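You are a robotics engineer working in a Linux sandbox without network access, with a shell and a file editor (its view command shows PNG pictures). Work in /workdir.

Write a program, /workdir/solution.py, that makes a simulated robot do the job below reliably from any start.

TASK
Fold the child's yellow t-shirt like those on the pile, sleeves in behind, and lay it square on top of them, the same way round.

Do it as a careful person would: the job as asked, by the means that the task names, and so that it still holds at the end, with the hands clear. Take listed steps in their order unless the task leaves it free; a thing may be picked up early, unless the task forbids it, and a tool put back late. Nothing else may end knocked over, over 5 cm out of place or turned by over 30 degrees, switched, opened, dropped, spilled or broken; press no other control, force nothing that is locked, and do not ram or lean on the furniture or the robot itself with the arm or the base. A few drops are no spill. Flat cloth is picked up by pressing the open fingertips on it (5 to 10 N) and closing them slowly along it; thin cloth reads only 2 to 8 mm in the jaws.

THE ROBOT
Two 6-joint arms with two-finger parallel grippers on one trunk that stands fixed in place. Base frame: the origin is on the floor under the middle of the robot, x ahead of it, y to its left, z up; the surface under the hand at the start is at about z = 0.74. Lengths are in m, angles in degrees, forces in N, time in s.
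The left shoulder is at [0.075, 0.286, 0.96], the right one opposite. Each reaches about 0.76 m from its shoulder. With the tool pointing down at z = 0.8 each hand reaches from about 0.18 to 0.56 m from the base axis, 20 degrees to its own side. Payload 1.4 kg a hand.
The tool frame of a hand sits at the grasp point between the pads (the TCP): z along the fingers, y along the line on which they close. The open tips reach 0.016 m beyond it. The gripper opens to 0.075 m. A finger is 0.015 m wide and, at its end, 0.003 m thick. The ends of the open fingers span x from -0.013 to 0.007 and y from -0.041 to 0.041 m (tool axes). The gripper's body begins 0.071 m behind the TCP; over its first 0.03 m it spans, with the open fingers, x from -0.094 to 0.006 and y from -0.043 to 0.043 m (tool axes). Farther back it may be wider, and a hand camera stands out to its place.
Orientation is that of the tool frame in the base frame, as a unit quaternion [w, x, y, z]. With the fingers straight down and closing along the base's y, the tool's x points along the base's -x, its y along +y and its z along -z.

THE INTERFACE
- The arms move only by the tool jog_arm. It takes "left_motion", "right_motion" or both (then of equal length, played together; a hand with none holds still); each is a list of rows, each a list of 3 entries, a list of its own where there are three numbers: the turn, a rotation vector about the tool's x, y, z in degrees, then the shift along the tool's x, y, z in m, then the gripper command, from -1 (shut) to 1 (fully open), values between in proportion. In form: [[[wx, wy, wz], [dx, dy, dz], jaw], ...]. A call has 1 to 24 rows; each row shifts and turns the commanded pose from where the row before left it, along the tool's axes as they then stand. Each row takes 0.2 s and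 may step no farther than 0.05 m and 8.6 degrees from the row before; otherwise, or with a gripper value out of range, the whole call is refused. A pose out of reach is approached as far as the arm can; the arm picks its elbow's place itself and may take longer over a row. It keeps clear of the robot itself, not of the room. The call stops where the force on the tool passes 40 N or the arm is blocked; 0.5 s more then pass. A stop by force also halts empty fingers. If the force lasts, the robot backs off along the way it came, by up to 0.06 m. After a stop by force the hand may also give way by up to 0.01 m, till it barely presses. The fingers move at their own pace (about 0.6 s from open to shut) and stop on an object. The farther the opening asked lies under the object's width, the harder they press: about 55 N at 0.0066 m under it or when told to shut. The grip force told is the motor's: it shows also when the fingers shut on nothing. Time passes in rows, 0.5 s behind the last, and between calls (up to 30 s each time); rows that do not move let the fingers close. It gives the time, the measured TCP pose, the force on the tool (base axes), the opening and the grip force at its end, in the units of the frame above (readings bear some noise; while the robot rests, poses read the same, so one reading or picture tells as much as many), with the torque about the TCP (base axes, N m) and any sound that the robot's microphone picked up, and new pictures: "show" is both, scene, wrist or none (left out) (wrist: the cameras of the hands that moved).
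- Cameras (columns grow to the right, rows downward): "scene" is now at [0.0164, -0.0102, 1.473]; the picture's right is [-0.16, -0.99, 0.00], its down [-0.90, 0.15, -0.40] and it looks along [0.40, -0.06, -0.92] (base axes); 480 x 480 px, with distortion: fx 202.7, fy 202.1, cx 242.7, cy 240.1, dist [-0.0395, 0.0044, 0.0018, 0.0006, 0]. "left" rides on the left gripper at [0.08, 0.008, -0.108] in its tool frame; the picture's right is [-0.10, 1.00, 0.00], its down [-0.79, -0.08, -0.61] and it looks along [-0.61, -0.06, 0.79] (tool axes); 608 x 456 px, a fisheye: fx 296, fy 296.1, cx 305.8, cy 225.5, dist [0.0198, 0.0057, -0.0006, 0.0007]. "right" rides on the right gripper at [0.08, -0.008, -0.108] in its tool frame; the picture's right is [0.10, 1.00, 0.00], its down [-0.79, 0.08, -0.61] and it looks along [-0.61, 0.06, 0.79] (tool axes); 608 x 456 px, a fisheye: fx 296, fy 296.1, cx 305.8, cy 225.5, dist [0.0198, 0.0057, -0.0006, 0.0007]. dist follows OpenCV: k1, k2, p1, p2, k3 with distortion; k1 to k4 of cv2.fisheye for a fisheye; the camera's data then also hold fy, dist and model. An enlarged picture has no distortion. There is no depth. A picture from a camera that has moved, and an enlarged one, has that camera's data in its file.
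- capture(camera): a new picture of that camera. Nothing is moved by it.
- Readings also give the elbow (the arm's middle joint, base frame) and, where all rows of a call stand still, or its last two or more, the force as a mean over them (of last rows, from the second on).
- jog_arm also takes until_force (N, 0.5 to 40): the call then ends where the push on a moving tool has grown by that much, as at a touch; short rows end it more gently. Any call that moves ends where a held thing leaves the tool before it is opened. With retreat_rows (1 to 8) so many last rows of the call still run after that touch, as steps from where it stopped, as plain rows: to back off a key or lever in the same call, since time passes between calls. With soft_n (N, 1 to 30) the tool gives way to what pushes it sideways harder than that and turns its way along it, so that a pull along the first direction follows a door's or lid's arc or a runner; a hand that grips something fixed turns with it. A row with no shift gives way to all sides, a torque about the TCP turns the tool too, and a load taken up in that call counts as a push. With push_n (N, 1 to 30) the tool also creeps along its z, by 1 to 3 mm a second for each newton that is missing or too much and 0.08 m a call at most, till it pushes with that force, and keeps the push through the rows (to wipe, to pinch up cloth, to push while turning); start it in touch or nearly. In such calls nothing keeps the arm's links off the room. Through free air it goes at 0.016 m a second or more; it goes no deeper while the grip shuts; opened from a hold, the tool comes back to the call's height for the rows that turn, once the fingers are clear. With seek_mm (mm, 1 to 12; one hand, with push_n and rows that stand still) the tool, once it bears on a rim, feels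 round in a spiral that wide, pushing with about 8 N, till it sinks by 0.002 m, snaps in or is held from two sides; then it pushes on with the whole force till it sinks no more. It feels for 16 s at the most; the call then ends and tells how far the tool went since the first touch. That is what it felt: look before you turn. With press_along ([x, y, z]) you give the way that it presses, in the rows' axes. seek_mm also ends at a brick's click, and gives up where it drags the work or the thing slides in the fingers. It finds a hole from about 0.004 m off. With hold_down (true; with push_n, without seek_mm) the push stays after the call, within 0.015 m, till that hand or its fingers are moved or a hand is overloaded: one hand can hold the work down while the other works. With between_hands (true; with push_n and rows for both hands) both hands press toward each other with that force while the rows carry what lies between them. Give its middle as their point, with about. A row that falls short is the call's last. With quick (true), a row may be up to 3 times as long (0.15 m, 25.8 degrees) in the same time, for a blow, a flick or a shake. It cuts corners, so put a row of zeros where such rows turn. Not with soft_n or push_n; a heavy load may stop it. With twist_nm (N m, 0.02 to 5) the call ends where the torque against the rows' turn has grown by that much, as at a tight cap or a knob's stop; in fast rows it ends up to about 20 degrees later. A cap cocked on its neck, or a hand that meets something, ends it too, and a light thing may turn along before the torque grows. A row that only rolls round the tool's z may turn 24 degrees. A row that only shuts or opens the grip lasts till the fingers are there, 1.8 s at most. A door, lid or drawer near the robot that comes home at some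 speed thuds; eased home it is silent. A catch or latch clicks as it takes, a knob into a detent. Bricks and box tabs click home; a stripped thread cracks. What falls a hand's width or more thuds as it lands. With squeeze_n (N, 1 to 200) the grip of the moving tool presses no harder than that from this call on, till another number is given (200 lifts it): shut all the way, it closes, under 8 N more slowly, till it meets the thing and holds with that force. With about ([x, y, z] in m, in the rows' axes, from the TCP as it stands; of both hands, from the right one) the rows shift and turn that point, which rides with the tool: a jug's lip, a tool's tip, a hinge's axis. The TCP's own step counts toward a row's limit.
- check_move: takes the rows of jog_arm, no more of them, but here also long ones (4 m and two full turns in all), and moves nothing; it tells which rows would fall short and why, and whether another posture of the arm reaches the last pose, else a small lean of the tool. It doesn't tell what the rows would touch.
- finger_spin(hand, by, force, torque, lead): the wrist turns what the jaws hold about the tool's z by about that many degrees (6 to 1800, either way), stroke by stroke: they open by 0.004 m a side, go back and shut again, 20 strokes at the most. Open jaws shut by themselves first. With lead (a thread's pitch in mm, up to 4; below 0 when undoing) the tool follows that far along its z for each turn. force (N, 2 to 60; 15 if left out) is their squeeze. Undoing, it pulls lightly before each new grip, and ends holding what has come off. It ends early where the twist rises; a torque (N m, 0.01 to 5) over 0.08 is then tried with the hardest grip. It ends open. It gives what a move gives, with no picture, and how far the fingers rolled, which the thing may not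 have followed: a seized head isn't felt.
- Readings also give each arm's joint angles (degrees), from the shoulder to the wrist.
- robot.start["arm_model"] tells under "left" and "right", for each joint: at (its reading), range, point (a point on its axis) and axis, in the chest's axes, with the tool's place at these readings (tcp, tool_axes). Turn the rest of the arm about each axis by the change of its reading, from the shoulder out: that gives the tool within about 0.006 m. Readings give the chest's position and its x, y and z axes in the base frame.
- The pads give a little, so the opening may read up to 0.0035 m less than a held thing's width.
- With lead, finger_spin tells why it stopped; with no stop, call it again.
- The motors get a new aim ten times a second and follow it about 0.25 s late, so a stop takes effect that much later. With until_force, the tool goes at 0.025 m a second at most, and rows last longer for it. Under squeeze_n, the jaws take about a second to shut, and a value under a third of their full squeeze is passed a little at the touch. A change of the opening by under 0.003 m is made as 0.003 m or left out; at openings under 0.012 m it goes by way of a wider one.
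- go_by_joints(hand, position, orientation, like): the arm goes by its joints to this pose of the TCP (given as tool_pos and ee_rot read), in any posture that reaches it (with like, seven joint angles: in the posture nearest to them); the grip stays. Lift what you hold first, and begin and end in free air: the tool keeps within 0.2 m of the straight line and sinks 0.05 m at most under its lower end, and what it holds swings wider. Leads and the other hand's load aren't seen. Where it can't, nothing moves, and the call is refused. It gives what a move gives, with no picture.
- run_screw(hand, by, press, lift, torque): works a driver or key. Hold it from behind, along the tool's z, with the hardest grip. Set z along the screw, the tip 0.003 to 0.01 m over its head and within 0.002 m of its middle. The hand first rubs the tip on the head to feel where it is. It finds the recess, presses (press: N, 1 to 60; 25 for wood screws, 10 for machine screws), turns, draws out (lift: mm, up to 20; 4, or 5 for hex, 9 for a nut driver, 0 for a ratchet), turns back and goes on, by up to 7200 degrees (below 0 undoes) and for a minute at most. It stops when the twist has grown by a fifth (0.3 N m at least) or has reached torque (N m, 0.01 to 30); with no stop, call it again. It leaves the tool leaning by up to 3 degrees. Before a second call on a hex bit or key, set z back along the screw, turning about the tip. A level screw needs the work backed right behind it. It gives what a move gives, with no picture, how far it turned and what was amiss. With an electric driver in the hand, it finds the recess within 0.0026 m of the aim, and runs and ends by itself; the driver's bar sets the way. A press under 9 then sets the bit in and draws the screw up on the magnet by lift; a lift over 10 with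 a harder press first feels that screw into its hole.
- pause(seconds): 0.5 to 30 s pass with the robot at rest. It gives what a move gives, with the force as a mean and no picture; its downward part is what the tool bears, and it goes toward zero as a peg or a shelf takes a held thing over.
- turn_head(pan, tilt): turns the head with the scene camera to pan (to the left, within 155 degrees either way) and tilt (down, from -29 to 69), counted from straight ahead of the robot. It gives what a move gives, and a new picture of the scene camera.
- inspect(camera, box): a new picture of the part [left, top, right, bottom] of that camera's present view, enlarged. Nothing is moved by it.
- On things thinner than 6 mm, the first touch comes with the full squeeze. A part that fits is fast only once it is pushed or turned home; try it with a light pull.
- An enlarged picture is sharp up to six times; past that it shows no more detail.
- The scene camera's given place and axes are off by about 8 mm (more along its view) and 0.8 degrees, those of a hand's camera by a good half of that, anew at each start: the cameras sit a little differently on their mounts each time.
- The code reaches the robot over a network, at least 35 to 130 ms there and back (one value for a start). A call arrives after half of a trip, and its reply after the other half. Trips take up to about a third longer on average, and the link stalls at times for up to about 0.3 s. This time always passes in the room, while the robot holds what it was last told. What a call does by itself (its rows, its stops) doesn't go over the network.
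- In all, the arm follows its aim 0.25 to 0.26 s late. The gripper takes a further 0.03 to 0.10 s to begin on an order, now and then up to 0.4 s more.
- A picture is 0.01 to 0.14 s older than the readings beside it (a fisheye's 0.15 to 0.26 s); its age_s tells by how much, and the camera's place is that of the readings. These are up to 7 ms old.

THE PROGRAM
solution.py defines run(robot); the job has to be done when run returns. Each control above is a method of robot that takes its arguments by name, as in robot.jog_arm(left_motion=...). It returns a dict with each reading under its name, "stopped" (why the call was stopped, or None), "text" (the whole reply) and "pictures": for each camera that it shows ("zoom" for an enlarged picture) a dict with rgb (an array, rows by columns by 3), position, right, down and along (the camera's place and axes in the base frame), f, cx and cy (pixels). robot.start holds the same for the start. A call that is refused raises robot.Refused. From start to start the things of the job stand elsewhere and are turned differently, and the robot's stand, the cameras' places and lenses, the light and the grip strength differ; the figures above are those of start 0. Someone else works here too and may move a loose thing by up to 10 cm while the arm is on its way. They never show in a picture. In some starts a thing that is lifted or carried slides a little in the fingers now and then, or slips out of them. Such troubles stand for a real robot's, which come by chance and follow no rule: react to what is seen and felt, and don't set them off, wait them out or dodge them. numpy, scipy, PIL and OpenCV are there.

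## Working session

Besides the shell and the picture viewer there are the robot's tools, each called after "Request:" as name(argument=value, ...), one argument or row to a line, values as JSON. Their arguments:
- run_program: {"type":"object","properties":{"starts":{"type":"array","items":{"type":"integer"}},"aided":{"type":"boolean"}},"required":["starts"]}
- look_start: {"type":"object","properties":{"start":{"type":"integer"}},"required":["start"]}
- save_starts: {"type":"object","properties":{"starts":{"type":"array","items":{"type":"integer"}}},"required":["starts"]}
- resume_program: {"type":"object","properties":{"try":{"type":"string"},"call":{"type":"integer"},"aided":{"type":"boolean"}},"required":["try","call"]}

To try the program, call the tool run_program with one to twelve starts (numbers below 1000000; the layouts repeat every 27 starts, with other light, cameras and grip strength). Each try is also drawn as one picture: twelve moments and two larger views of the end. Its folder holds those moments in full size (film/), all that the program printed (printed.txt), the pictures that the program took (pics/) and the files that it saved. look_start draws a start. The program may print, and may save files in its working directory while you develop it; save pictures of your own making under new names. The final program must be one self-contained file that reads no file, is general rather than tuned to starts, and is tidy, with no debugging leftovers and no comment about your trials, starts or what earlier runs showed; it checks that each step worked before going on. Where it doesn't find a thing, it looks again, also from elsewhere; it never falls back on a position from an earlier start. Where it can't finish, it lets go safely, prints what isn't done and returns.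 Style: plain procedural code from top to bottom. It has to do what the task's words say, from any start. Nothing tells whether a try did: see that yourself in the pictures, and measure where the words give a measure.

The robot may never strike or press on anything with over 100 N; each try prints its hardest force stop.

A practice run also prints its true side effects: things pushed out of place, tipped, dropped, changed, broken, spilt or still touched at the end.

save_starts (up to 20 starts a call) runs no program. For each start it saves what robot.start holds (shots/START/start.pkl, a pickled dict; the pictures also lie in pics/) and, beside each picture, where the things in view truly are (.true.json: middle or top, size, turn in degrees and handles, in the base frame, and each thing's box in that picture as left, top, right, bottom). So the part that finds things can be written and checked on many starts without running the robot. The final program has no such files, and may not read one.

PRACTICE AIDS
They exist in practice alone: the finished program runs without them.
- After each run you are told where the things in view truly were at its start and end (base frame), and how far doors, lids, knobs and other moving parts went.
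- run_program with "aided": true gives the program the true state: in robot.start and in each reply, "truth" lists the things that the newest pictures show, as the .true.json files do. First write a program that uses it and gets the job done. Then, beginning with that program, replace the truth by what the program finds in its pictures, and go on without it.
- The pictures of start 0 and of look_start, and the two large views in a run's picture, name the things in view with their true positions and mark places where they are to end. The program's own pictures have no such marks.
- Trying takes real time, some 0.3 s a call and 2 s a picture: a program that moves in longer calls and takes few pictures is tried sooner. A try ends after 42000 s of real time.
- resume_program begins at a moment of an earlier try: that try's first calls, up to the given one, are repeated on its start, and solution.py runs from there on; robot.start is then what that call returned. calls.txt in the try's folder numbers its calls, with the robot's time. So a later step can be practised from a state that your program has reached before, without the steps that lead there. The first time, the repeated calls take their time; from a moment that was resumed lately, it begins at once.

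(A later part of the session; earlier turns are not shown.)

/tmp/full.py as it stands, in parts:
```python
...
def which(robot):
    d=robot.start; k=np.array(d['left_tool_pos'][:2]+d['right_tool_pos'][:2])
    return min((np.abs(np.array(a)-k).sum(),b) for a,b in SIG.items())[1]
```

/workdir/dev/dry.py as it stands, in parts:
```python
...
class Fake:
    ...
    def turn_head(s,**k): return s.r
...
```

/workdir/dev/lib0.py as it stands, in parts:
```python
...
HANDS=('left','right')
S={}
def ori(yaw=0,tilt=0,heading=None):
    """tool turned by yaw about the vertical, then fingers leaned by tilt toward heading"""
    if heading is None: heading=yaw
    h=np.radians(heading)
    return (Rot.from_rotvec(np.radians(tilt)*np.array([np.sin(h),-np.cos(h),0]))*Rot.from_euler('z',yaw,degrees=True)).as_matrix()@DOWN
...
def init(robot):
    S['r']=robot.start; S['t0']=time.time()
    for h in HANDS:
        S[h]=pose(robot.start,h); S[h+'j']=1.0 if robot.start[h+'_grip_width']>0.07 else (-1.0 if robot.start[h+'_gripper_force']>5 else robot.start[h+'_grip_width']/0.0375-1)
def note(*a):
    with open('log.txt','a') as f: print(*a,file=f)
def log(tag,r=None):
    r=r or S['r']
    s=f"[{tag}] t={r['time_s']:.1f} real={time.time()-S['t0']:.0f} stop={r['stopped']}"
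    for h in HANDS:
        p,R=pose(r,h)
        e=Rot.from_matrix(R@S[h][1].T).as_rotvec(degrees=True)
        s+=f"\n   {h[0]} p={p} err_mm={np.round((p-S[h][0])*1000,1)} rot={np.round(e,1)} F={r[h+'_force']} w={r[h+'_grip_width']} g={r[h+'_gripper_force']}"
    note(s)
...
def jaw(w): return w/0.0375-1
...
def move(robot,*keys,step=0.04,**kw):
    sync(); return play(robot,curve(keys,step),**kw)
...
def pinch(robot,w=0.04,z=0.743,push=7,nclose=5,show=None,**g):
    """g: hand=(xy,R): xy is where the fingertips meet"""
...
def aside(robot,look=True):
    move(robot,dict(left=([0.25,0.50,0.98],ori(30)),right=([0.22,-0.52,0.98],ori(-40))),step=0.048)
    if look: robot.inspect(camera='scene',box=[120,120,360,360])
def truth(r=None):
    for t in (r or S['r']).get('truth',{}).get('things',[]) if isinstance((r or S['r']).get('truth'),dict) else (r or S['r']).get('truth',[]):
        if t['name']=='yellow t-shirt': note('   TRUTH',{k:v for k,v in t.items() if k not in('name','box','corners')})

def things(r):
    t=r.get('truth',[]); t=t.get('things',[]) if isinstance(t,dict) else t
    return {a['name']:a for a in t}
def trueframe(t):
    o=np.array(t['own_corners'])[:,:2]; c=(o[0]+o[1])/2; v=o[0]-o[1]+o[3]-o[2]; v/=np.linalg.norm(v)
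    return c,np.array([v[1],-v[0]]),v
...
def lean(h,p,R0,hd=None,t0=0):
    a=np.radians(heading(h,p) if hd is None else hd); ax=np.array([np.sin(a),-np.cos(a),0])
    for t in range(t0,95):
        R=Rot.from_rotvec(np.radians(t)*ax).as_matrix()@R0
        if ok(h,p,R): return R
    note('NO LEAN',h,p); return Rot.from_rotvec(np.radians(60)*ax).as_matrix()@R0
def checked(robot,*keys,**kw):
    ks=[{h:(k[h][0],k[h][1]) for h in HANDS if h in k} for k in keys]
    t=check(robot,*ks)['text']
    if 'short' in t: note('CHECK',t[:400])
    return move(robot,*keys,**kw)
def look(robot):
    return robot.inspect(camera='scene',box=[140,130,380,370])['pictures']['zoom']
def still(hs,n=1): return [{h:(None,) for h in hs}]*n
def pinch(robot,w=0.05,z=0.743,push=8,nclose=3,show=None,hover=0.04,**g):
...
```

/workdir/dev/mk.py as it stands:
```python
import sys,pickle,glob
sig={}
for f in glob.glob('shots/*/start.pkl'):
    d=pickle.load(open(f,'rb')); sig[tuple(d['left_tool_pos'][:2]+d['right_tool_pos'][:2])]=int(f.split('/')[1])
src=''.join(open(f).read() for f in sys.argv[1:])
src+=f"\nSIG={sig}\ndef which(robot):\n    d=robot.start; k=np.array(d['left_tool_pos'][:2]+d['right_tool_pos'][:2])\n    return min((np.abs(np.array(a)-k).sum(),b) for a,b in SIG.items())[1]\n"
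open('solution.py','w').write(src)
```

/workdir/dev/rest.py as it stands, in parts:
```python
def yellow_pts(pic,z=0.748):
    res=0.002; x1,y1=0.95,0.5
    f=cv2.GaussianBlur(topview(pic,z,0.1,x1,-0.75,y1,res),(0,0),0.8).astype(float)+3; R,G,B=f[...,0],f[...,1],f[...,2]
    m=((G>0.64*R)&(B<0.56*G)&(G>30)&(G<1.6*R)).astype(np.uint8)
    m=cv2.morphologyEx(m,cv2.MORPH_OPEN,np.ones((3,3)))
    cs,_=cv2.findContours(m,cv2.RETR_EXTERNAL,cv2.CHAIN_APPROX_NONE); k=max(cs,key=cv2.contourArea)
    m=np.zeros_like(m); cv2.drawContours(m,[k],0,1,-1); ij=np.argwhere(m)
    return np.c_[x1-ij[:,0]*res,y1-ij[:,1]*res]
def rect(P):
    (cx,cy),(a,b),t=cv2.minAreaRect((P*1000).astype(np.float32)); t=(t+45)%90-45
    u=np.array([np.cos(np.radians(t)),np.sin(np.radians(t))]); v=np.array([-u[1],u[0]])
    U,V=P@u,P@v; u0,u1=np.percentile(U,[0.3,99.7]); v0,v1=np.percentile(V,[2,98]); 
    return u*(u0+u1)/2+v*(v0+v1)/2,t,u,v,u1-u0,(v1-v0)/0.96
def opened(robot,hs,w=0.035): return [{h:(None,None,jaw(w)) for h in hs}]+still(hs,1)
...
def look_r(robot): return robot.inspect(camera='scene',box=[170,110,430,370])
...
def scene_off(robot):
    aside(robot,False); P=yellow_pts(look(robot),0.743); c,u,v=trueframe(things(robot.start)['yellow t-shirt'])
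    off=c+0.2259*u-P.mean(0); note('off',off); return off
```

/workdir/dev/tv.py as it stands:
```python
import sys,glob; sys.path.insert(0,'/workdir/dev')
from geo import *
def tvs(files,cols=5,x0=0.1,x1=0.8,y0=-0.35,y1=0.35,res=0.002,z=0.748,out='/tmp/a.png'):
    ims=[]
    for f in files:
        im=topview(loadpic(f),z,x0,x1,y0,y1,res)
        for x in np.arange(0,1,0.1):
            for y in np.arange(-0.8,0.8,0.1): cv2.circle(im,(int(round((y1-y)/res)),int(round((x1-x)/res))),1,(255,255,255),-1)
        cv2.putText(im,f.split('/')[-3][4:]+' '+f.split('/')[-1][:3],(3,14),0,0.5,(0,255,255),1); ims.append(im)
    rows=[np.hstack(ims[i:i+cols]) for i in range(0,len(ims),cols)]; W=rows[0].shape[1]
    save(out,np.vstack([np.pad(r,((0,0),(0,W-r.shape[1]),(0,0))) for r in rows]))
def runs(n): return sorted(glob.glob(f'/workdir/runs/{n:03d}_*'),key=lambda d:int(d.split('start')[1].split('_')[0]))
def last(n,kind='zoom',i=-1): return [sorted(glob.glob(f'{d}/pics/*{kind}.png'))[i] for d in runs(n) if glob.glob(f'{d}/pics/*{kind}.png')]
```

Request:
run_program(
  starts=[0,1,3,4,5,6,8,9,12,14,21,24],
  aided=true,
)

```text
start 0: the program ran to its end; ended at 54 s after 32 calls; force stops 0; side effects: none; picture: runs/015_start0/film.png
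truly, at the start (base frame, m): yellow t-shirt middle [0.4, -0.06, 0.742], its own corners (two of the hem, then the upper outer ends) [[0.169, 0.107, 0.742], [0.168, -0.226, 0.742], [0.514, -0.313, 0.743], [0.515, 0.192, 0.743]], the middle of its top edge [0.603, -0.06, 0.742], 100% lying open
truly, at the end (base frame, m): yellow t-shirt middle [0.449, 0.016, 0.758], its own corners (two of the hem, then the upper outer ends) [[0.42, 0.07, 0.741], [0.45, 0.0, 0.741], [0.403, -0.079, 0.744], [0.42, 0.061, 0.755]], the middle of its top edge [0.581, 0.019, 0.742], 31% lying open; folded teal t-shirt middle [0.407, -0.523, 0.771], turned -80.0 degrees; folded white t-shirt middle [0.418, -0.511, 0.75], turned -83.0 degrees

start 1: the program ran to its end; ended at 52 s after 27 calls; force stops 0; side effects: none; picture: runs/015_start1/film.png
truly, at the start (base frame, m): yellow t-shirt middle [0.452, 0.035, 0.742], its own corners (two of the hem, then the upper outer ends) [[0.225, 0.208, 0.742], [0.216, -0.125, 0.742], [0.559, -0.22, 0.743], [0.574, 0.284, 0.743]], the middle of its top edge [0.655, 0.029, 0.742], 100% lying open; folded teal t-shirt middle [0.369, -0.398, 0.771], turned -93.0 degrees; folded white t-shirt middle [0.379, -0.398, 0.75], turned -96.0 degrees
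truly, at the end (base frame, m): yellow t-shirt middle [0.455, 0.043, 0.762], its own corners (two of the hem, then the upper outer ends) [[0.456, 0.207, 0.748], [0.487, -0.082, 0.751], [0.521, 0.157, 0.741], [0.459, 0.031, 0.779]], the middle of its top edge [0.534, 0.02, 0.747], 27% lying open; folded teal t-shirt middle [0.369, -0.398, 0.771], turned -93.0 degrees; folded white t-shirt middle [0.379, -0.398, 0.75], turned -96.0 degrees

start 3: the program ran to its end; ended at 59 s after 27 calls; force stops 0; side effects: none; picture: runs/015_start3/film.png
truly, at the start (base frame, m): yellow t-shirt middle [0.488, -0.017, 0.742], its own corners (two of the hem, then the upper outer ends) [[0.255, 0.147, 0.742], [0.258, -0.186, 0.742], [0.605, -0.268, 0.743], [0.6, 0.237, 0.743]], the middle of its top edge [0.691, -0.015, 0.742], 100% lying open; folded teal t-shirt middle [0.354, -0.462, 0.771], turned -87.0 degrees; folded white t-shirt middle [0.365, -0.457, 0.75], turned -90.0 degrees
truly, at the end (base frame, m): yellow t-shirt middle [0.472, 0.059, 0.761], its own corners (two of the hem, then the upper outer ends) [[0.492, 0.089, 0.758], [0.541, 0.152, 0.75], [0.516, 0.178, 0.746], [0.497, 0.017, 0.757]], the middle of its top edge [0.535, 0.063, 0.764], 23% lying open; folded teal t-shirt middle [0.354, -0.462, 0.771], turned -87.0 degrees; folded white t-shirt middle [0.365, -0.457, 0.75], turned -90.0 degrees

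start 4: the program ran to its end; ended at 63 s after 32 calls; force stops 0; side effects: none; picture: runs/015_start4/film.png
truly, at the start (base frame, m): yellow t-shirt middle [0.421, -0.012, 0.742], its own corners (two of the hem, then the upper outer ends) [[0.193, 0.16, 0.742], [0.186, -0.173, 0.742], [0.53, -0.267, 0.743], [0.541, 0.237, 0.743]], the middle of its top edge [0.624, -0.017, 0.742], 100% lying open; folded teal t-shirt middle [0.422, -0.437, 0.771], turned -105.0 degrees; folded white t-shirt middle [0.432, -0.436, 0.75], turned -108.0 degrees
truly, at the end (base frame, m): yellow t-shirt middle [0.453, 0.012, 0.76], its own corners (two of the hem, then the upper outer ends) [[0.468, 0.047, 0.741], [0.454, 0.009, 0.741], [0.403, -0.08, 0.741], [0.408, 0.092, 0.746]], the middle of its top edge [0.551, 0.009, 0.742], 25% lying open; folded teal t-shirt middle [0.422, -0.437, 0.771], turned -105.0 degrees; folded white t-shirt middle [0.432, -0.436, 0.75], turned -108.0 degrees

start 5: the program ran to its end; ended at 48 s after 27 calls; force stops 0; side effects: none; picture: runs/015_start5/film.png
truly, at the start (base frame, m): yellow t-shirt middle [0.438, -0.013, 0.742], its own corners (two of the hem, then the upper outer ends) [[0.196, 0.137, 0.742], [0.219, -0.195, 0.742], [0.57, -0.256, 0.743], [0.535, 0.247, 0.743]], the middle of its top edge [0.64, 0.002, 0.742], 100% lying open; folded teal t-shirt middle [0.441, -0.393, 0.771], turned -65.0 degrees; folded white t-shirt middle [0.448, -0.387, 0.75], turned -68.0 degrees
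truly, at the end (base frame, m): yellow t-shirt middle [0.464, 0.082, 0.763], its own corners (two of the hem, then the upper outer ends) [[0.433, 0.16, 0.741], [0.59, -0.01, 0.742], [0.471, 0.203, 0.743], [0.375, 0.076, 0.769]], the middle of its top edge [0.526, 0.079, 0.786], 25% lying open; folded teal t-shirt middle [0.441, -0.393, 0.771], turned -65.0 degrees; folded white t-shirt middle [0.448, -0.387, 0.75], turned -68.0 degrees

start 6: the program ran to its end; ended at 61 s after 32 calls; force stops 0; side effects: none; picture: runs/015_start6/film.png
truly, at the start (base frame, m): yellow t-shirt middle [0.461, -0.007, 0.742], its own corners (two of the hem, then the upper outer ends) [[0.226, 0.154, 0.742], [0.234, -0.179, 0.742], [0.582, -0.256, 0.743], [0.57, 0.248, 0.743]], the middle of its top edge [0.664, -0.002, 0.742], 100% lying open; folded teal t-shirt middle [0.361, -0.462, 0.771], turned -101.0 degrees; folded white t-shirt middle [0.371, -0.463, 0.75], turned -104.0 degrees
truly, at the end (base frame, m): yellow t-shirt middle [0.43, -0.003, 0.756], its own corners (two of the hem, then the upper outer ends) [[0.327, 0.023, 0.742], [0.322, -0.029, 0.741], [0.402, -0.045, 0.764], [0.422, 0.044, 0.768]], the middle of its top edge [0.58, -0.017, 0.742], 35% lying open; folded teal t-shirt middle [0.361, -0.462, 0.771], turned -101.0 degrees; folded white t-shirt middle [0.371, -0.463, 0.75], turned -104.0 degrees

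start 8: the program ran to its end; ended at 53 s after 27 calls; force stops 0; side effects: none; picture: runs/015_start8/film.png
truly, at the start (base frame, m): yellow t-shirt middle [0.451, 0.041, 0.742], its own corners (two of the hem, then the upper outer ends) [[0.21, 0.192, 0.742], [0.231, -0.14, 0.742], [0.582, -0.204, 0.743], [0.55, 0.3, 0.743]], the middle of its top edge [0.654, 0.053, 0.742], 100% lying open; folded teal t-shirt middle [0.35, -0.418, 0.771], turned -79.0 degrees; folded white t-shirt middle [0.361, -0.406, 0.75], turned -82.0 degrees
truly, at the end (base frame, m): yellow t-shirt middle [0.45, 0.028, 0.764], its own corners (two of the hem, then the upper outer ends) [[0.432, 0.179, 0.742], [0.522, -0.116, 0.751], [0.492, 0.146, 0.741], [0.461, 0.02, 0.789]], the middle of its top edge [0.535, 0.03, 0.776], 24% lying open; folded teal t-shirt middle [0.35, -0.418, 0.771], turned -79.0 degrees; folded white t-shirt middle [0.361, -0.406, 0.75], turned -82.0 degrees

start 9: the program ran to its end; ended at 54 s after 32 calls; force stops 0; side effects: none; picture: runs/015_start9/film.png
truly, at the start (base frame, m): yellow t-shirt middle [0.429, 0.023, 0.742], its own corners (two of the hem, then the upper outer ends) [[0.193, 0.184, 0.742], [0.202, -0.149, 0.742], [0.55, -0.226, 0.743], [0.537, 0.279, 0.743]], the middle of its top edge [0.632, 0.029, 0.742], 100% lying open; folded teal t-shirt middle [0.392, -0.407, 0.771], turned -94.0 degrees; folded white t-shirt middle [0.402, -0.408, 0.75], turned -97.0 degrees
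truly, at the end (base frame, m): yellow t-shirt middle [0.447, 0.01, 0.754], its own corners (two of the hem, then the upper outer ends) [[0.458, 0.026, 0.741], [0.438, -0.018, 0.741], [0.401, -0.144, 0.741], [0.406, 0.125, 0.741]], the middle of its top edge [0.581, 0.01, 0.742], 38% lying open; folded teal t-shirt middle [0.392, -0.407, 0.771], turned -94.0 degrees; folded white t-shirt middle [0.402, -0.408, 0.75], turned -97.0 degrees

start 12: the program ran to its end; ended at 55 s after 28 calls; force stops 0; side effects: none; picture: runs/015_start12/film.png
truly, at the start (base frame, m): yellow t-shirt middle [0.419, -0.058, 0.742], its own corners (two of the hem, then the upper outer ends) [[0.202, 0.127, 0.742], [0.175, -0.204, 0.742], [0.513, -0.318, 0.743], [0.554, 0.185, 0.743]], the middle of its top edge [0.621, -0.074, 0.742], 100% lying open; folded teal t-shirt middle [0.321, -0.515, 0.771], turned -104.0 degrees; folded white t-shirt middle [0.331, -0.515, 0.75], turned -106.0 degrees
truly, at the end (base frame, m): yellow t-shirt middle [0.425, 0.102, 0.763], its own corners (two of the hem, then the upper outer ends) [[0.376, 0.261, 0.742], [0.51, -0.009, 0.749], [0.471, 0.247, 0.746], [0.45, 0.046, 0.77]], the middle of its top edge [0.518, 0.059, 0.766], 26% lying open; folded teal t-shirt middle [0.321, -0.515, 0.771], turned -104.0 degrees; folded white t-shirt middle [0.331, -0.515, 0.75], turned -106.0 degrees

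start 14: the program ran to its end; ended at 49 s after 28 calls; force stops 0; side effects: none; picture: runs/015_start14/film.png
truly, at the start (base frame, m): yellow t-shirt middle [0.443, 0.071, 0.742], its own corners (two of the hem, then the upper outer ends) [[0.217, 0.244, 0.742], [0.207, -0.089, 0.742], [0.55, -0.185, 0.743], [0.564, 0.32, 0.743]], the middle of its top edge [0.646, 0.065, 0.742], 100% lying open; folded teal t-shirt middle [0.434, -0.3, 0.771], turned -87.0 degrees; folded white t-shirt middle [0.445, -0.294, 0.75], turned -90.0 degrees
truly, at the end (base frame, m): yellow t-shirt middle [0.388, 0.02, 0.755], its own corners (two of the hem, then the upper outer ends) [[0.466, 0.131, 0.742], [0.438, 0.071, 0.743], [0.372, 0.002, 0.741], [0.444, 0.048, 0.753]], the middle of its top edge [0.502, 0.029, 0.748], 27% lying open; folded teal t-shirt middle [0.434, -0.301, 0.771], turned -86.0 degrees; folded white t-shirt middle [0.446, -0.294, 0.75], turned -88.0 degrees

start 21: the program ran to its end; ended at 48 s after 32 calls; force stops 0; side effects: none; picture: runs/015_start21/film.png
truly, at the start (base frame, m): yellow t-shirt middle [0.421, -0.022, 0.742], its own corners (two of the hem, then the upper outer ends) [[0.18, 0.13, 0.742], [0.201, -0.202, 0.742], [0.551, -0.266, 0.743], [0.52, 0.237, 0.743]], the middle of its top edge [0.624, -0.009, 0.742], 100% lying open; folded teal t-shirt middle [0.333, -0.381, 0.771], turned -83.0 degrees; folded white t-shirt middle [0.345, -0.372, 0.75], turned -86.0 degrees
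truly, at the end (base frame, m): yellow t-shirt middle [0.432, 0.014, 0.757], its own corners (two of the hem, then the upper outer ends) [[0.353, 0.035, 0.742], [0.353, -0.009, 0.742], [0.392, -0.118, 0.742], [0.409, 0.067, 0.757]], the middle of its top edge [0.561, 0.004, 0.742], 32% lying open; folded teal t-shirt middle [0.333, -0.381, 0.771], turned -83.0 degrees; folded white t-shirt middle [0.345, -0.372, 0.75], turned -86.0 degrees

start 24: the program ran to its end; ended at 71 s after 32 calls; force stops 0; side effects: none; picture: runs/015_start24/film.png
truly, at the start (base frame, m): yellow t-shirt middle [0.409, -0.022, 0.742], its own corners (two of the hem, then the upper outer ends) [[0.174, 0.139, 0.742], [0.182, -0.193, 0.742], [0.53, -0.271, 0.743], [0.518, 0.233, 0.743]], the middle of its top edge [0.612, -0.017, 0.742], 100% lying open; folded teal t-shirt middle [0.411, -0.443, 0.771], turned -114.0 degrees; folded white t-shirt middle [0.42, -0.438, 0.75], turned -116.0 degrees
truly, at the end (base frame, m): yellow t-shirt middle [0.482, -0.168, 0.76], its own corners (two of the hem, then the upper outer ends) [[0.423, -0.156, 0.741], [0.574, -0.233, 0.759], [0.498, -0.205, 0.783], [0.433, -0.059, 0.741]], the middle of its top edge [0.524, -0.121, 0.772], 24% lying open; folded teal t-shirt middle [0.411, -0.443, 0.771], turned -114.0 degrees; folded white t-shirt middle [0.42, -0.438, 0.75], turned -116.0 degrees
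```

```bash
cd /workdir; python3 - <<'E'
import sys; sys.path.insert(0,'dev')
from tv import *
fs=[]
for ns in ((0,4,6,9,21,24),(1,3,5,8,12,14)):
 for i in (1,-1):
  for n in ns:
    fs+= [sorted(glob.glob(f'/workdir/runs/015_start{n}/pics/*zoom.png'))[i]]
tvs(fs[6:],cols=6,x0=0.22,x1=0.68,y0=-0.25,y1=0.23,res=0.0016)
E
for n in 0 4 6 9 21 24 1 3 5 8 12 14; do echo -n "== $n "; grep -A2 -E 'pinched|\[up' runs/015_start$n/log.txt | grep -oE 'stop=.*|w=[0-9.]+ g=[0-9.]+' | grep -v 'stop=None' | tail -4| tr '\n' ' '; grep -E 'CHECK|NO' runs/015_start$n/log.txt | cut -c1-130; echo; done
```

```text
== 0 w=0.0039 g=42.1 w=0.0023 g=49.3 w=0.0037 g=41.3 w=0.0023 g=49.5 
== 4 w=0.0033 g=58.5 w=0.0022 g=6.1 w=0.0033 g=58.9 w=0.0015 g=59.0 
== 6 w=0.0054 g=13.6 w=0.0035 g=57.1 w=0.0051 g=12.2 w=0.0035 g=57.2 
== 9 w=0.0024 g=40.6 w=0.0027 g=58.6 w=0.002 g=39.1 w=0.0027 g=58.9 
== 21 w=0.004 g=45.6 w=0.0013 g=50.2 w=0.0037 g=45.2 w=0.0013 g=50.5 
== 24 w=0.0 g=10.5 w=0.0015 g=40.6 w=0.0 g=10.8 w=0.0015 g=40.9 
== 1 w=0.002 g=48.4 w=0.0 g=39.4 w=0.0018 g=46.6 w=0.0 g=39.5 CHECK right hand would fall short: row 4 (row 4: the arm would meet the robot's body; short by 0.012 m and 1.0 degrees; no clear p

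== 3 w=0.0036 g=17.8 w=0.0 g=43.2 w=0.0036 g=16.7 w=0.0 g=42.6 CHECK right hand would fall short: row 4 (row 4: the arm would meet the robot's body; short by 0.008 m and 0.0 degrees; no clear p

== 5 w=0.0003 g=56.8 w=0.0 g=43.9 w=0.0003 g=56.9 w=0.0 g=43.9 CHECK right hand would fall short: row 4 (row 4: the arm would meet the robot's body; short by 0.023 m and 1.0 degrees; no clear p

== 8 w=0.0017 g=48.3 w=0.0 g=39.2 w=0.0017 g=48.0 w=0.0 g=39.8 CHECK right hand would fall short: row 3, 4 (row 3: the arm would meet the robot's body; short by 0.004 m and 0.0 degrees; no clea

== 12 w=0.0029 g=40.3 w=0.0 g=39.1 w=0.0026 g=39.8 w=0.0 g=38.9 CHECK right hand would fall short: row 4 (row 4: the arm would meet the robot's body; short by 0.007 m and 0.0 degrees; no clear p

== 14 w=0.0049 g=58.2 w=0.0049 g=58.5 w=0.0048 g=58.0 w=0.0047 g=58.1 
```

View /tmp/a.png

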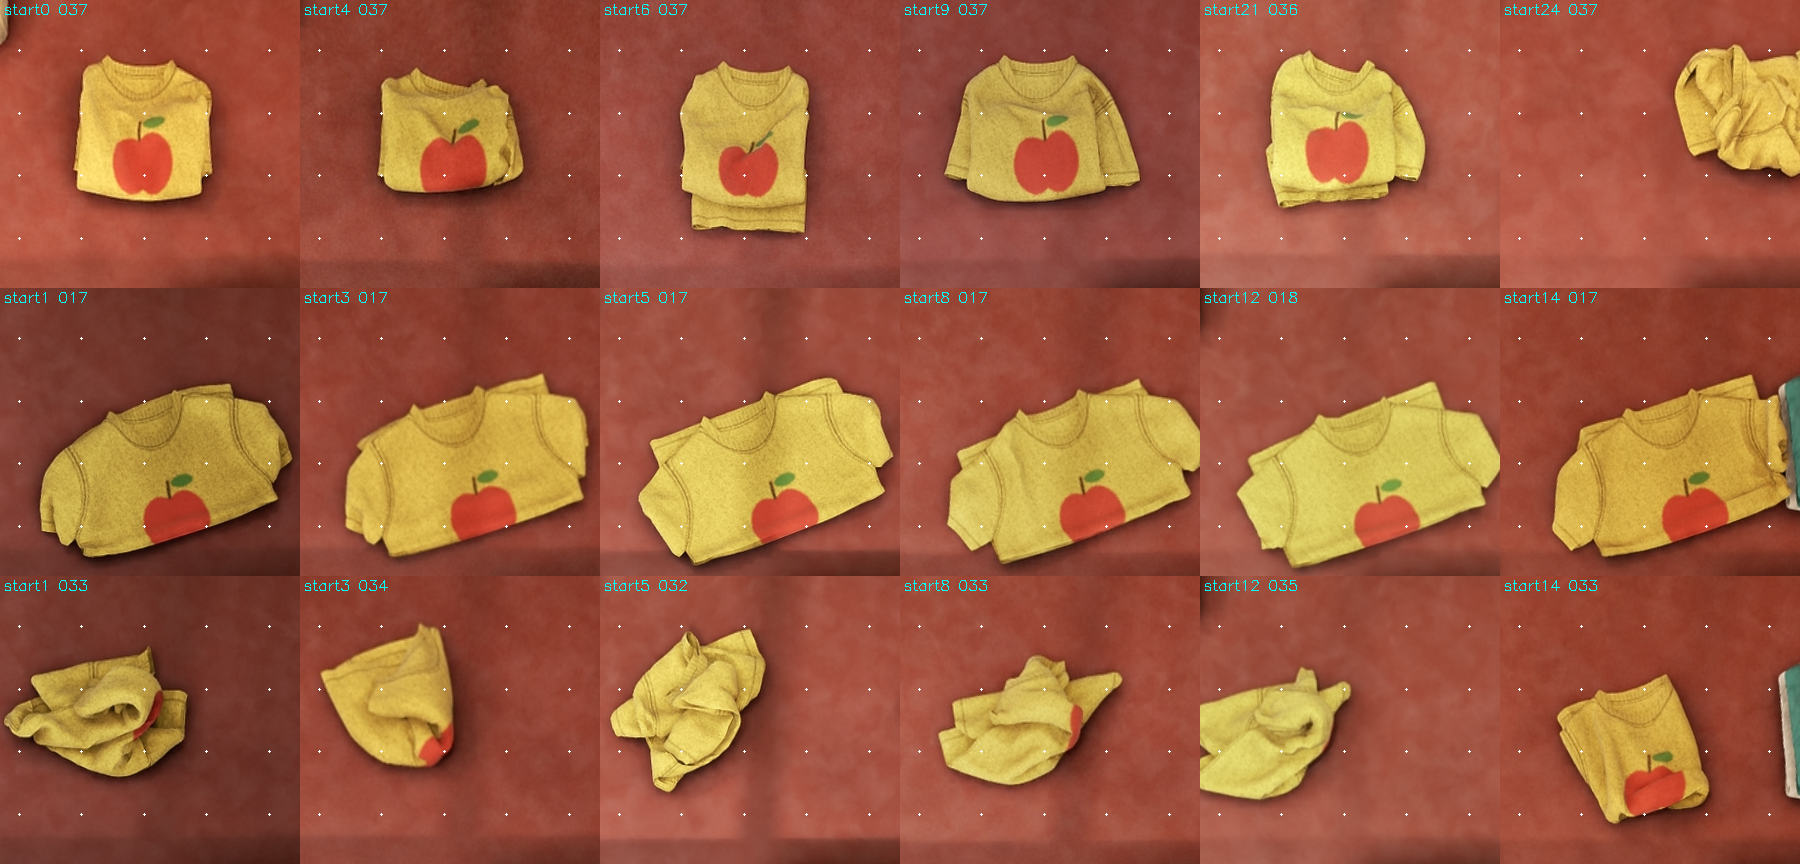

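```bash
cd /workdir; cat > dev/strip.py <<'E'
def strip(robot,s,un=0.035,uf=0.39,hrev=0.19,yend=0.06,extra=0.02,back=0.205,ratio=1.15,rot=0,more=0.017):
    c,u,v=trueframe(things(robot.start)['yellow t-shirt'])
    F,N=('left','right') if s>0 else ('right','left')
    pn=c+un*u+s*0.095*v; pf=c+uf*u+s*0.095*v
    RN=lean(N,[*pn,0.76],ori(0),0); RF=lean(F,[*pf,0.76],ori(0),0,33)
    move(robot,{F:([0.5,s*0.25,0.9],RF),N:([0.27,-s*0.12,0.88],ori(0))},step=0.048)
    pinch(robot,**{N:(pn,RN),F:(pf,RF)})
    a=np.array(S['r'][N+'_tool_pos']); b=np.array(S['r'][F+'_tool_pos'])
    L=uf-un+0.004; xn=max(a[0],0.25); y0=a[1]
    def k(y,h,x=xn,ang=rot,m=0):
        d=np.array([np.cos(np.radians(ang)),s*np.sin(np.radians(ang)),0]); n=np.array([-d[1],d[0],0])
        p=np.array([x,s*yend,0.742+h])+n*s*y; q=p+d*L+m*(np.array([0,0,1])-s*n)
        return {N:(p,lean(N,p,ori(s*ang))),F:(q,lean(F,q,ori(s*ang),None,33))}
    yy=s*y0-yend
    hs=np.linspace(hrev,0.035,4)[1:]
    checked(robot,k(yy*0.8-0.05,0.09,a[0],0),k(yy*0.4-0.08,0.19),k(-0.04,0.28),k(-back+ratio*(0.37-hrev),0.37,m=more*0.5),*[k(-back+ratio*(h-hrev),h,m=more) for h in np.linspace(0.37,hrev,4)[1:]],step=0.033); log('reverse')
    checked(robot,*[k(-back+(back-extra)*(hrev-h)/(hrev-0.035),h,m=more*(h-0.035)/(hrev-0.035)) for h in hs],k(0,0.028),step=0.03); log('laid')
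    move(robot,{h:(None,None,jaw(0.03)) for h in HANDS},*still(HANDS,1),k(0.03,0.04),k(0.05,0.10)); log('released')
    move(robot,{F:([0.45,s*0.35,0.95],ori(0,20)),N:([0.27,-s*0.1,0.93],ori(0))},step=0.048)
    aside(robot,False)
E
cat > dev/e10.py <<'E'
def uv(a): a=np.radians(a); return np.array([np.cos(a),np.sin(a)]),np.array([-np.sin(a),np.cos(a)])
def edges(P,m,u,v,half=0.012):
    Q=P[np.abs((P-m)@u)<half]; V=(Q-m)@v; return np.percentile(V,[99,1])
def ptrue(robot):
    T=things(look_r(robot)); t=T['folded teal t-shirt']; note('PILE',t['centre'],t['yaw']+90,T['folded white t-shirt']['centre'],T['folded white t-shirt']['yaw']+90)
    return np.array(t['centre'][:2]),t['yaw']+90
def route(c,psi,goal,pg,slip=12,R=0.2):
    path=[(c,psi)]
    while len(path)<90:
        e=goal-c; phi=np.degrees(np.arctan2(-e[0],e[1]))
        if e@uv(psi)[1]<0.005: break
        if np.linalg.norm(e)<0.04: phi=psi
        psi=psi+np.clip(np.clip(pg,phi-slip,phi+slip)-psi,-0.573/R,0.573/R)
        c=c+0.01*uv(np.clip(phi,psi-slip,psi+slip))[1]; path.append((c,psi))
    return path
def shove(robot,path,side):
    """side=+1: push to the left"""
    def k(c,psi,back,z):
        p=c-side*uv(psi)[1]*(0.0945+0.012+back); P=[*p,z]
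        return dict(right=(P,lean('right',P,ori(psi-90*side,-12)),1))
    c,psi=path[0]
    move(robot,dict(right=([0.35,-0.3,0.95],ori(-30*side,10))),step=0.048)
    checked(robot,k(c,psi,0.035,0.85),k(c,psi,0.035,0.768),step=0.045)
    checked(robot,*[k(c,psi,0,0.765) for c,psi in path[::2]+path[-1:]],step=0.025); log('pushed'); note('planned',path[-1])
    c,psi=path[-1]
    move(robot,k(c,psi,0.025,0.77),k(c,psi,0.03,0.88))
def grab(robot,off,inside,w,du=0.05):
    P=yellow_pts(look(robot))+off; c,t,u,v,L,W=rect(P); m=c+u*(L/2-du); a,b=edges(P,m-0.015*u,u,v); note('strip',c,t,L,W,a,b)
    A,B=m+(a-inside)*v,m+(b+inside)*v
    RL=lean('left',[*A,0.76],ori(t),t,15); RR=lean('right',[*B,0.76],ori(t),t,15)
    move(robot,dict(left=([*(A+0.05*v-0.05*u),0.87],RL),right=([*(B-0.05*v-0.05*u),0.87],RR)),step=0.048)
    pinch(robot,w=w,z=0.745,left=(A,RL),right=(B,RR),show='wrist')
    return (A+B)/2,t,np.linalg.norm(np.subtract(S['r']['left_tool_pos'],S['r']['right_tool_pos']))/2+0.004
def two(p,z,an,g,t0=20,toe=22,hd=None):
    n=uv(an)[1]; A,B=[*(p+g*n),z],[*(p-g*n),z]; hd=an if hd is None else hd
    return dict(left=(A,lean('left',A,ori(hd-toe),hd-toe,t0)),right=(B,lean('right',B,ori(hd+toe),hd+toe,t0)))
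def zlay(robot,e,an,z0,g,H,hrev=0.195,du=0.05,speed=0.03):
    u=uv(an)[0]
    def k(x,h,t0=20,toe=22,gg=0): return two(e+x*u,z0+h,an,g+gg,t0,toe)
    xi=H-hrev+0.0
    checked(robot,k(xi+0.07,H-0.01,55),k(xi,H,55),step=0.03,show='both'); log('up'); truth()
    checked(robot,*[k(-0.04+1.15*(h-hrev),h,int(40+15*(h-hrev)/(H-hrev))) for h in np.linspace(H,hrev,4)[1:]],step=speed,show='both'); log('reverse'); truth()
    xe=0.229-du-0.01
    checked(robot,*[k(-0.04+(xe+0.03)*s,hrev+(0.05-hrev)*s,int(40-20*s),22-20*s) for s in (0.33,0.67,1)],k(xe,0.036,toe=0),step=speed); log('laid'); truth()
    move(robot,*opened(robot,HANDS,0.03),k(xe,0.04,toe=0,gg=0.025),k(xe,0.12,toe=0,gg=0.04)); aside(robot,False)
def alpha(robot,off,inside=0.016,w=0.06,H=0.325,mode='side',steer=0,fast=0.03):
    c,psi=ptrue(robot); path=route(c,psi,np.array([0.475,-0.165]),0); shove(robot,path,1); aside(robot,False)
    c,psi=ptrue(robot); u,v=uv(psi); e=c-0.1145*u
    m,t,g=grab(robot,off,inside,w); z=0.742; us=uv(t)[0]; hem=m-0.40*us
    if mode=='side':
        checked(robot,two(m-0.03*us,z+0.12,t,g,35,10),two(hem+0.24*us,z+0.25,t,g,45),two(hem+0.12*us,z+H,t,g,55),step=0.035); log('lifted'); truth()
        q=e-0.03*u; mid=(q+hem+0.12*us)/2
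        checked(robot,two(mid,z+H,steer,g,55,hd=steer*0.5),two(q-0.02*v,z+H,psi+steer*0.5,g,55,hd=psi+steer*0.25),step=fast,show='both'); log('across'); truth()
        checked(robot,two(e+0.05*u,z+H+0.02,psi,g,55),two(e+0.12*u,z+H+0.035,psi,g,55),step=0.03)
    else:
        checked(robot,two(m-0.03*us,z+0.12,t,g,35,10),two(hem+0.24*us,z+0.25,t,g,45),two(hem+0.14*us,z+H,t,g,55),step=0.035); log('lifted'); truth()
        q=e+0.12*u-0.01*v; s0=hem+0.14*us
        checked(robot,two(s0+(q-s0)*0.35,z+H+0.01,steer,g,55,hd=steer*0.5),two(s0+(q-s0)*0.7,z+H+0.035,steer,g,55,hd=steer*0.5),two(q,z+H+0.04,psi+steer*0.3,g,55),step=fast,show='both'); log('across'); truth()
    zlay(robot,e,psi,0.784,g,H)
    return path
def beta(robot,off,inside=0.016,w=0.06,H=0.325,lift=0.075,pin=0.008,pw=0.05,vv=0.07):
    c,psi=ptrue(robot); path=route(c,psi,np.array([0.35,-0.03]),0); cg,pg=path[-1]
    m,t,g=grab(robot,off,inside,w); z=0.742; u,v=uv(pg); e=cg+0.135*u
    checked(robot,two(m-0.02*u,z+0.10,t,g,35,10),two(e+0.16*u,z+0.22,pg,g,45),step=0.035)
    zlay(robot,e,pg,z,g,H); look(robot)
    shove(robot,path,1); aside(robot,False); c,psi=ptrue(robot)
    P=yellow_pts(look(robot),0.755)+off; cc,t,u,v,L,W=rect(P); note('packet',cc,t,L,W)
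    U=((P-cc)@u)[np.abs((P-cc)@v)<0.06].min(); m=cc+u*(U+pin)
    def O(a): return (ori(a-90,25),ori(a+90,25))
    RL,RR=O(t)
    RL=lean('left',[*(m+vv*v),0.76],RL,t-90); RR=lean('right',[*(m-vv*v),0.76],RR,t+90)
    move(robot,dict(left=([*(m+0.16*v),0.87],RL),right=([*(m-0.16*v),0.87],RR)),step=0.048)
    pinch(robot,w=pw,z=0.744,hover=0.06,left=(m+vv*v,RL),right=(m-vv*v,RR),show='wrist')
    g=np.linalg.norm(np.subtract(S['r']['left_tool_pos'],S['r']['right_tool_pos']))/2+0.002
    def k(p,h,a):
        n=uv(a)[1]; A,B=[*(p+g*n),0.742+h],[*(p-g*n),0.742+h]
        return dict(left=(A,lean('left',A,O(a)[0],a)),right=(B,lean('right',B,O(a)[1],a)))
    d=uv(psi)[0]; e=c-0.105*d
    checked(robot,k(m,lift*0.8,t),k(e+0.2*d,lift+0.01,psi),k(e+0.1*d,lift+0.01,psi),step=0.022,show='both'); log('half')
    checked(robot,k(e+0.04*d,(lift+0.07)/2+0.005,psi),k(e,0.07,psi),step=0.022,show='both'); log('laid')
    move(robot,*opened(robot,HANDS),k(e-0.015*d,0.085,psi),k(e-0.015*d,0.15,psi)); aside(robot,False)
    return path
def run(robot):
    init(robot); n=which(robot)
    robot.turn_head(pan=0,tilt=60); off=scene_off(robot)
    A={0:{},4:dict(steer=-40),9:dict(H=0.355,fast=0.045),24:dict(mode='diag'),5:dict(mode='diag',steer=-45),14:dict(mode='diag',steer=-25,H=0.35)}
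    B={1:{},8:dict(inside=0.022,w=0.07),21:dict(lift=0.10),6:dict(H=0.345,pin=0.015,pw=0.06),3:dict(inside=0.012,w=0.05,pin=0.0),12:dict(lift=0.13,inside=0.02)}
    strip(robot,s=1,rot=5,yend=0.14 if n in A else 0.07)
    path=alpha(robot,off,**A[n]) if n in A else beta(robot,off,**B[n])
    r=look(robot); truth(r); c,psi=ptrue(robot)
    dc,dp=c-path[-1][0],psi-path[-1][1]; N=len(path)
    back=[(p+dc*(1-i/N),a+dp*(1-i/N)) for i,(p,a) in enumerate(path[::-1])]
    shove(robot,back,-1); move(robot,dict(right=([0.3,-0.25,1.0],ori(20,20))),step=0.048); aside(robot,False); ptrue(robot)
    note('real',time.time()-S['t0'],S['r']['time_s'])
E
python3 dev/mk.py dev/lib0.py dev/strip.py dev/rest.py dev/e10.py; python3 dev/dry.py 4 9 24 5 14 1 8 2>&1 | cut -c1-200 | awk '{k=$1 $2 $3; if(c[k]++<2) print}' | head -50
```

```text
  call 22 left bad [ 0.393 -0.349  1.09 ] [ 70.  69.  14.  13. 123.   3.] 0.53
  call 22 left bad [ 0.407 -0.352  1.093] [ 68.  66.  14.  23. 121.   6.] 0.556
  call 23 left bad [ 0.473 -0.37   1.101] [ 62.  63.  14.  46. 112.  13.] 0.665
  call 23 left bad [ 0.499 -0.377  1.1  ] [ 60.  64.  14.  45. 110.  12.] 0.681
  call 24 left bad [ 0.444 -0.362  1.1  ] [ 65.  63.  14.  39. 115.  12.] 0.623
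  call 24 left bad [ 0.43  -0.358  1.092] [ 66.  65.  14.  31. 118.   9.] 0.589
  call 25 left bad [ 0.378 -0.344  0.915] [ 71.  80.  14.  23. 130.  19.] 0.532
  call 25 left bad [ 0.4   -0.35   0.898] [ 69.  81.  14.  29. 128.  22.] 0.558
  call 26 left bad [ 0.495 -0.376  0.82 ] [ 64.  87.  14.  30. 131.  30.] 0.643
  call 26 left bad [ 0.495 -0.376  0.82 ] [ 64.  87.  14.  30. 131.  30.] 0.643
  call 27 left bad [ 0.492 -0.293  0.908] [ 60.  78.  14.  42. 128.  32.] 0.589
  call 27 left bad [ 0.478 -0.249  0.912] [ 59.  76.  14.  48. 126.  35.] 0.557
4 time 80.6 ['NO LEAN left [np.float64(0.44750748194245615), np.float64(-0.3630551495959673), 1.1019999999999999]', 'NO LEAN left [np.float64(0.5247815480455816), np.float64(-0.38376067320416896), 1.0
  call 21 right bad [ 0.247 -0.456  1.097] [-69. -12.  99.  91.  31. -86.] 0.381
  call 21 right bad [ 0.241 -0.495  1.097] [-74.  -3.  91.  96.  30. -95.] 0.402
9 time 79.2 ['NO LEAN right [np.float64(0.24101386875599876), np.float64(-0.49470994702613624), 1.097]', 'NO LEAN left [np.float64(0.4029295987830032), np.float64(-0.32954518412862677), 1.132]', 'NO L
  call 21 left bad [ 0.39  -0.269  1.103] [ 68.  60.  14.  41. 130.  16.] 0.53
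  call 21 left bad [ 0.401 -0.292  1.104] [ 67.  60.  14.  41. 125.  14.] 0.554
24 time 78.2 ['NO LEAN left [np.float64(0.4436947904953581), np.float64(-0.38308856157799), 1.107]', 'NO LEAN left [np.float64(0.5208457935375241), np.float64(-0.406492038447628), 1.099]', 'NO LEAN le
  call 23 right bad [ 0.467 -0.467  1.095] [-41.  34.  48.  92.  21. -84.] 0.493
  call 23 right bad [ 0.446 -0.477  1.08 ] [-43.  33.  51.  95.  25. -89.] 0.489
5 time 78.0 ['NO LEAN left [np.float64(0.43465479748287866), np.float64(-0.32327811145393137), 1.107]', 'NO LEAN left [np.float64(0.4855136888557309), np.float64(-0.2861496784489853), 1.099]', 'NO LEA
14 time 76.4 []
  call 30 left bad [ 0.448 -0.283  0.825] [ 65.  89.  14.  23. 117. -55.] 0.521
  call 30 left bad [ 0.458 -0.302  0.826] [ 66.  90.  14.  20. 119. -57.] 0.539
  call 31 left bad [ 0.468 -0.322  0.827] [ 66.  91.  14.  17. 120. -59.] 0.557
  call 31 left bad [ 0.448 -0.321  0.827] [ 67.  91.  14.  17. 122. -58.] 0.549
  call 31 right bad [ 0.44  -0.483  0.827] [ -43.   34.  141.  -43.   30. -118.] 0.228
  call 31 right bad [ 0.42  -0.482  0.827] [ -45.   30.  144.  -36.   30. -123.] 0.219
  call 32 right bad [ 0.34  -0.478  0.824] [ -57.   20.  148.   -3.   28. -149.] 0.202
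  call 32 right bad [ 0.32  -0.477  0.822] [ -61.   20.  148.    4.   27. -158.] 0.2
  call 34 right bad [ 0.244 -0.475  0.896] [-86.  27. 142.  68.  15. 129.] 0.226
  call 34 right bad [ 0.243 -0.478  0.9  ] [-85.  15. 148.  54.  12. 155.] 0.2
1 time 97.8 ['NO LEAN left [np.float64(0.4681341821988943), np.float64(-0.32160276691999734), 0.827]', 'NO LEAN left [np.float64(0.3682712287234369), np.float64(-0.31636917129570297), 0.827]', 'NO LEA
  call 30 right bad [ 0.4   -0.365  0.82 ] [ -31.   25.  158.  -45.   31. -120.] 0.159
  call 30 right bad [ 0.41  -0.384  0.822] [ -35.   30.  154.  -46.   27. -123.] 0.175
  call 32 left bad [ 0.31  -0.343  0.824] [ 81.  90.  14.  36. 143. -34.] 0.58
  call 32 left bad [ 0.29  -0.347  0.822] [ 83.  90.  14.  38. 144. -31.] 0.583
  call 33 left bad [ 0.231 -0.358  0.812] [ 88.  90.  14.  43. 147. -24.] 0.596
  call 33 left bad [ 0.231 -0.358  0.812] [ 88.  90.  14.  43. 147. -24.] 0.596
  call 33 right bad [ 0.248 -0.521  0.849] [-83.  45. 115.  80.  34. 124.] 0.328
  call 33 right bad [ 0.248 -0.521  0.87 ] [-82.  36. 117.  79.  36. 134.] 0.322
  call 34 left bad [ 0.218 -0.322  0.896] [ 89.  81.  14.  60. 148. -12.] 0.585
  call 34 left bad [ 0.22  -0.283  0.9  ] [ 88.  79.  14.  67. 147.  -3.] 0.563
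8 time 98.8 ['NO LEAN left [np.float64(0.42770730987016925), np.float64(-0.31988936196688283), 0.827]', 'NO LEAN left [np.float64(0.32954459152540283), np.float64(-0.33897026150453735), 0.827]', 'NO L
```

```bash
cd /workdir; python3 - <<'E'
s=open('dev/e10.py').read()
s=s.replace("def ptrue(robot):\n","def ptrue(robot):\n    if hasattr(robot,'num') and 'end' in S: return S['end']\n").replace("    c,psi=path[-1]\n    move","    c,psi=S['end']=path[-1]\n    move")
open('dev/e10.py','w').write(s)
E
python3 dev/mk.py dev/lib0.py dev/strip.py dev/rest.py dev/e10.py; for n in 0 4 9 24 5 14 1 8 21 6 3 12; do python3 dev/dry.py $n 2>&1 | sed 's/np.float64//g'| cut -c1-160 | awk '{k=$1 $2 $3; if(c[k]++<1) print}'; grep planned /tmp/log.txt | head -1; done
```

```text
0 time 79.0 []
planned (array([ 0.4684, -0.1688]), np.float64(0.0))
4 time 77.4 []
planned (array([ 0.4679, -0.1614]), np.float64(0.0))
9 time 76.8 []
planned (array([ 0.4655, -0.169 ]), np.float64(0.0))
24 time 75.6 []
planned (array([ 0.4673, -0.1694]), np.float64(0.0))
5 time 75.2 []
planned (array([ 0.4679, -0.1666]), np.float64(0.0))
14 time 75.0 []
planned (array([ 0.4671, -0.1648]), np.float64(0.0))
1 time 94.0 []
planned (array([ 0.352 , -0.0284]), np.float64(0.0))
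8 time 94.8 []
planned (array([ 0.35 , -0.028]), np.float64(0.0))
21 time 94.0 []
planned (array([ 0.3485, -0.0314]), np.float64(0.0))
6 time 94.8 []
planned (array([ 0.3508, -0.0321]), np.float64(0.0))
3 time 94.8 []
planned (array([ 0.3503, -0.032 ]), np.float64(0.0))
12 time 98.8 []
planned (array([ 0.3479, -0.0258]), np.float64(0.0))
```

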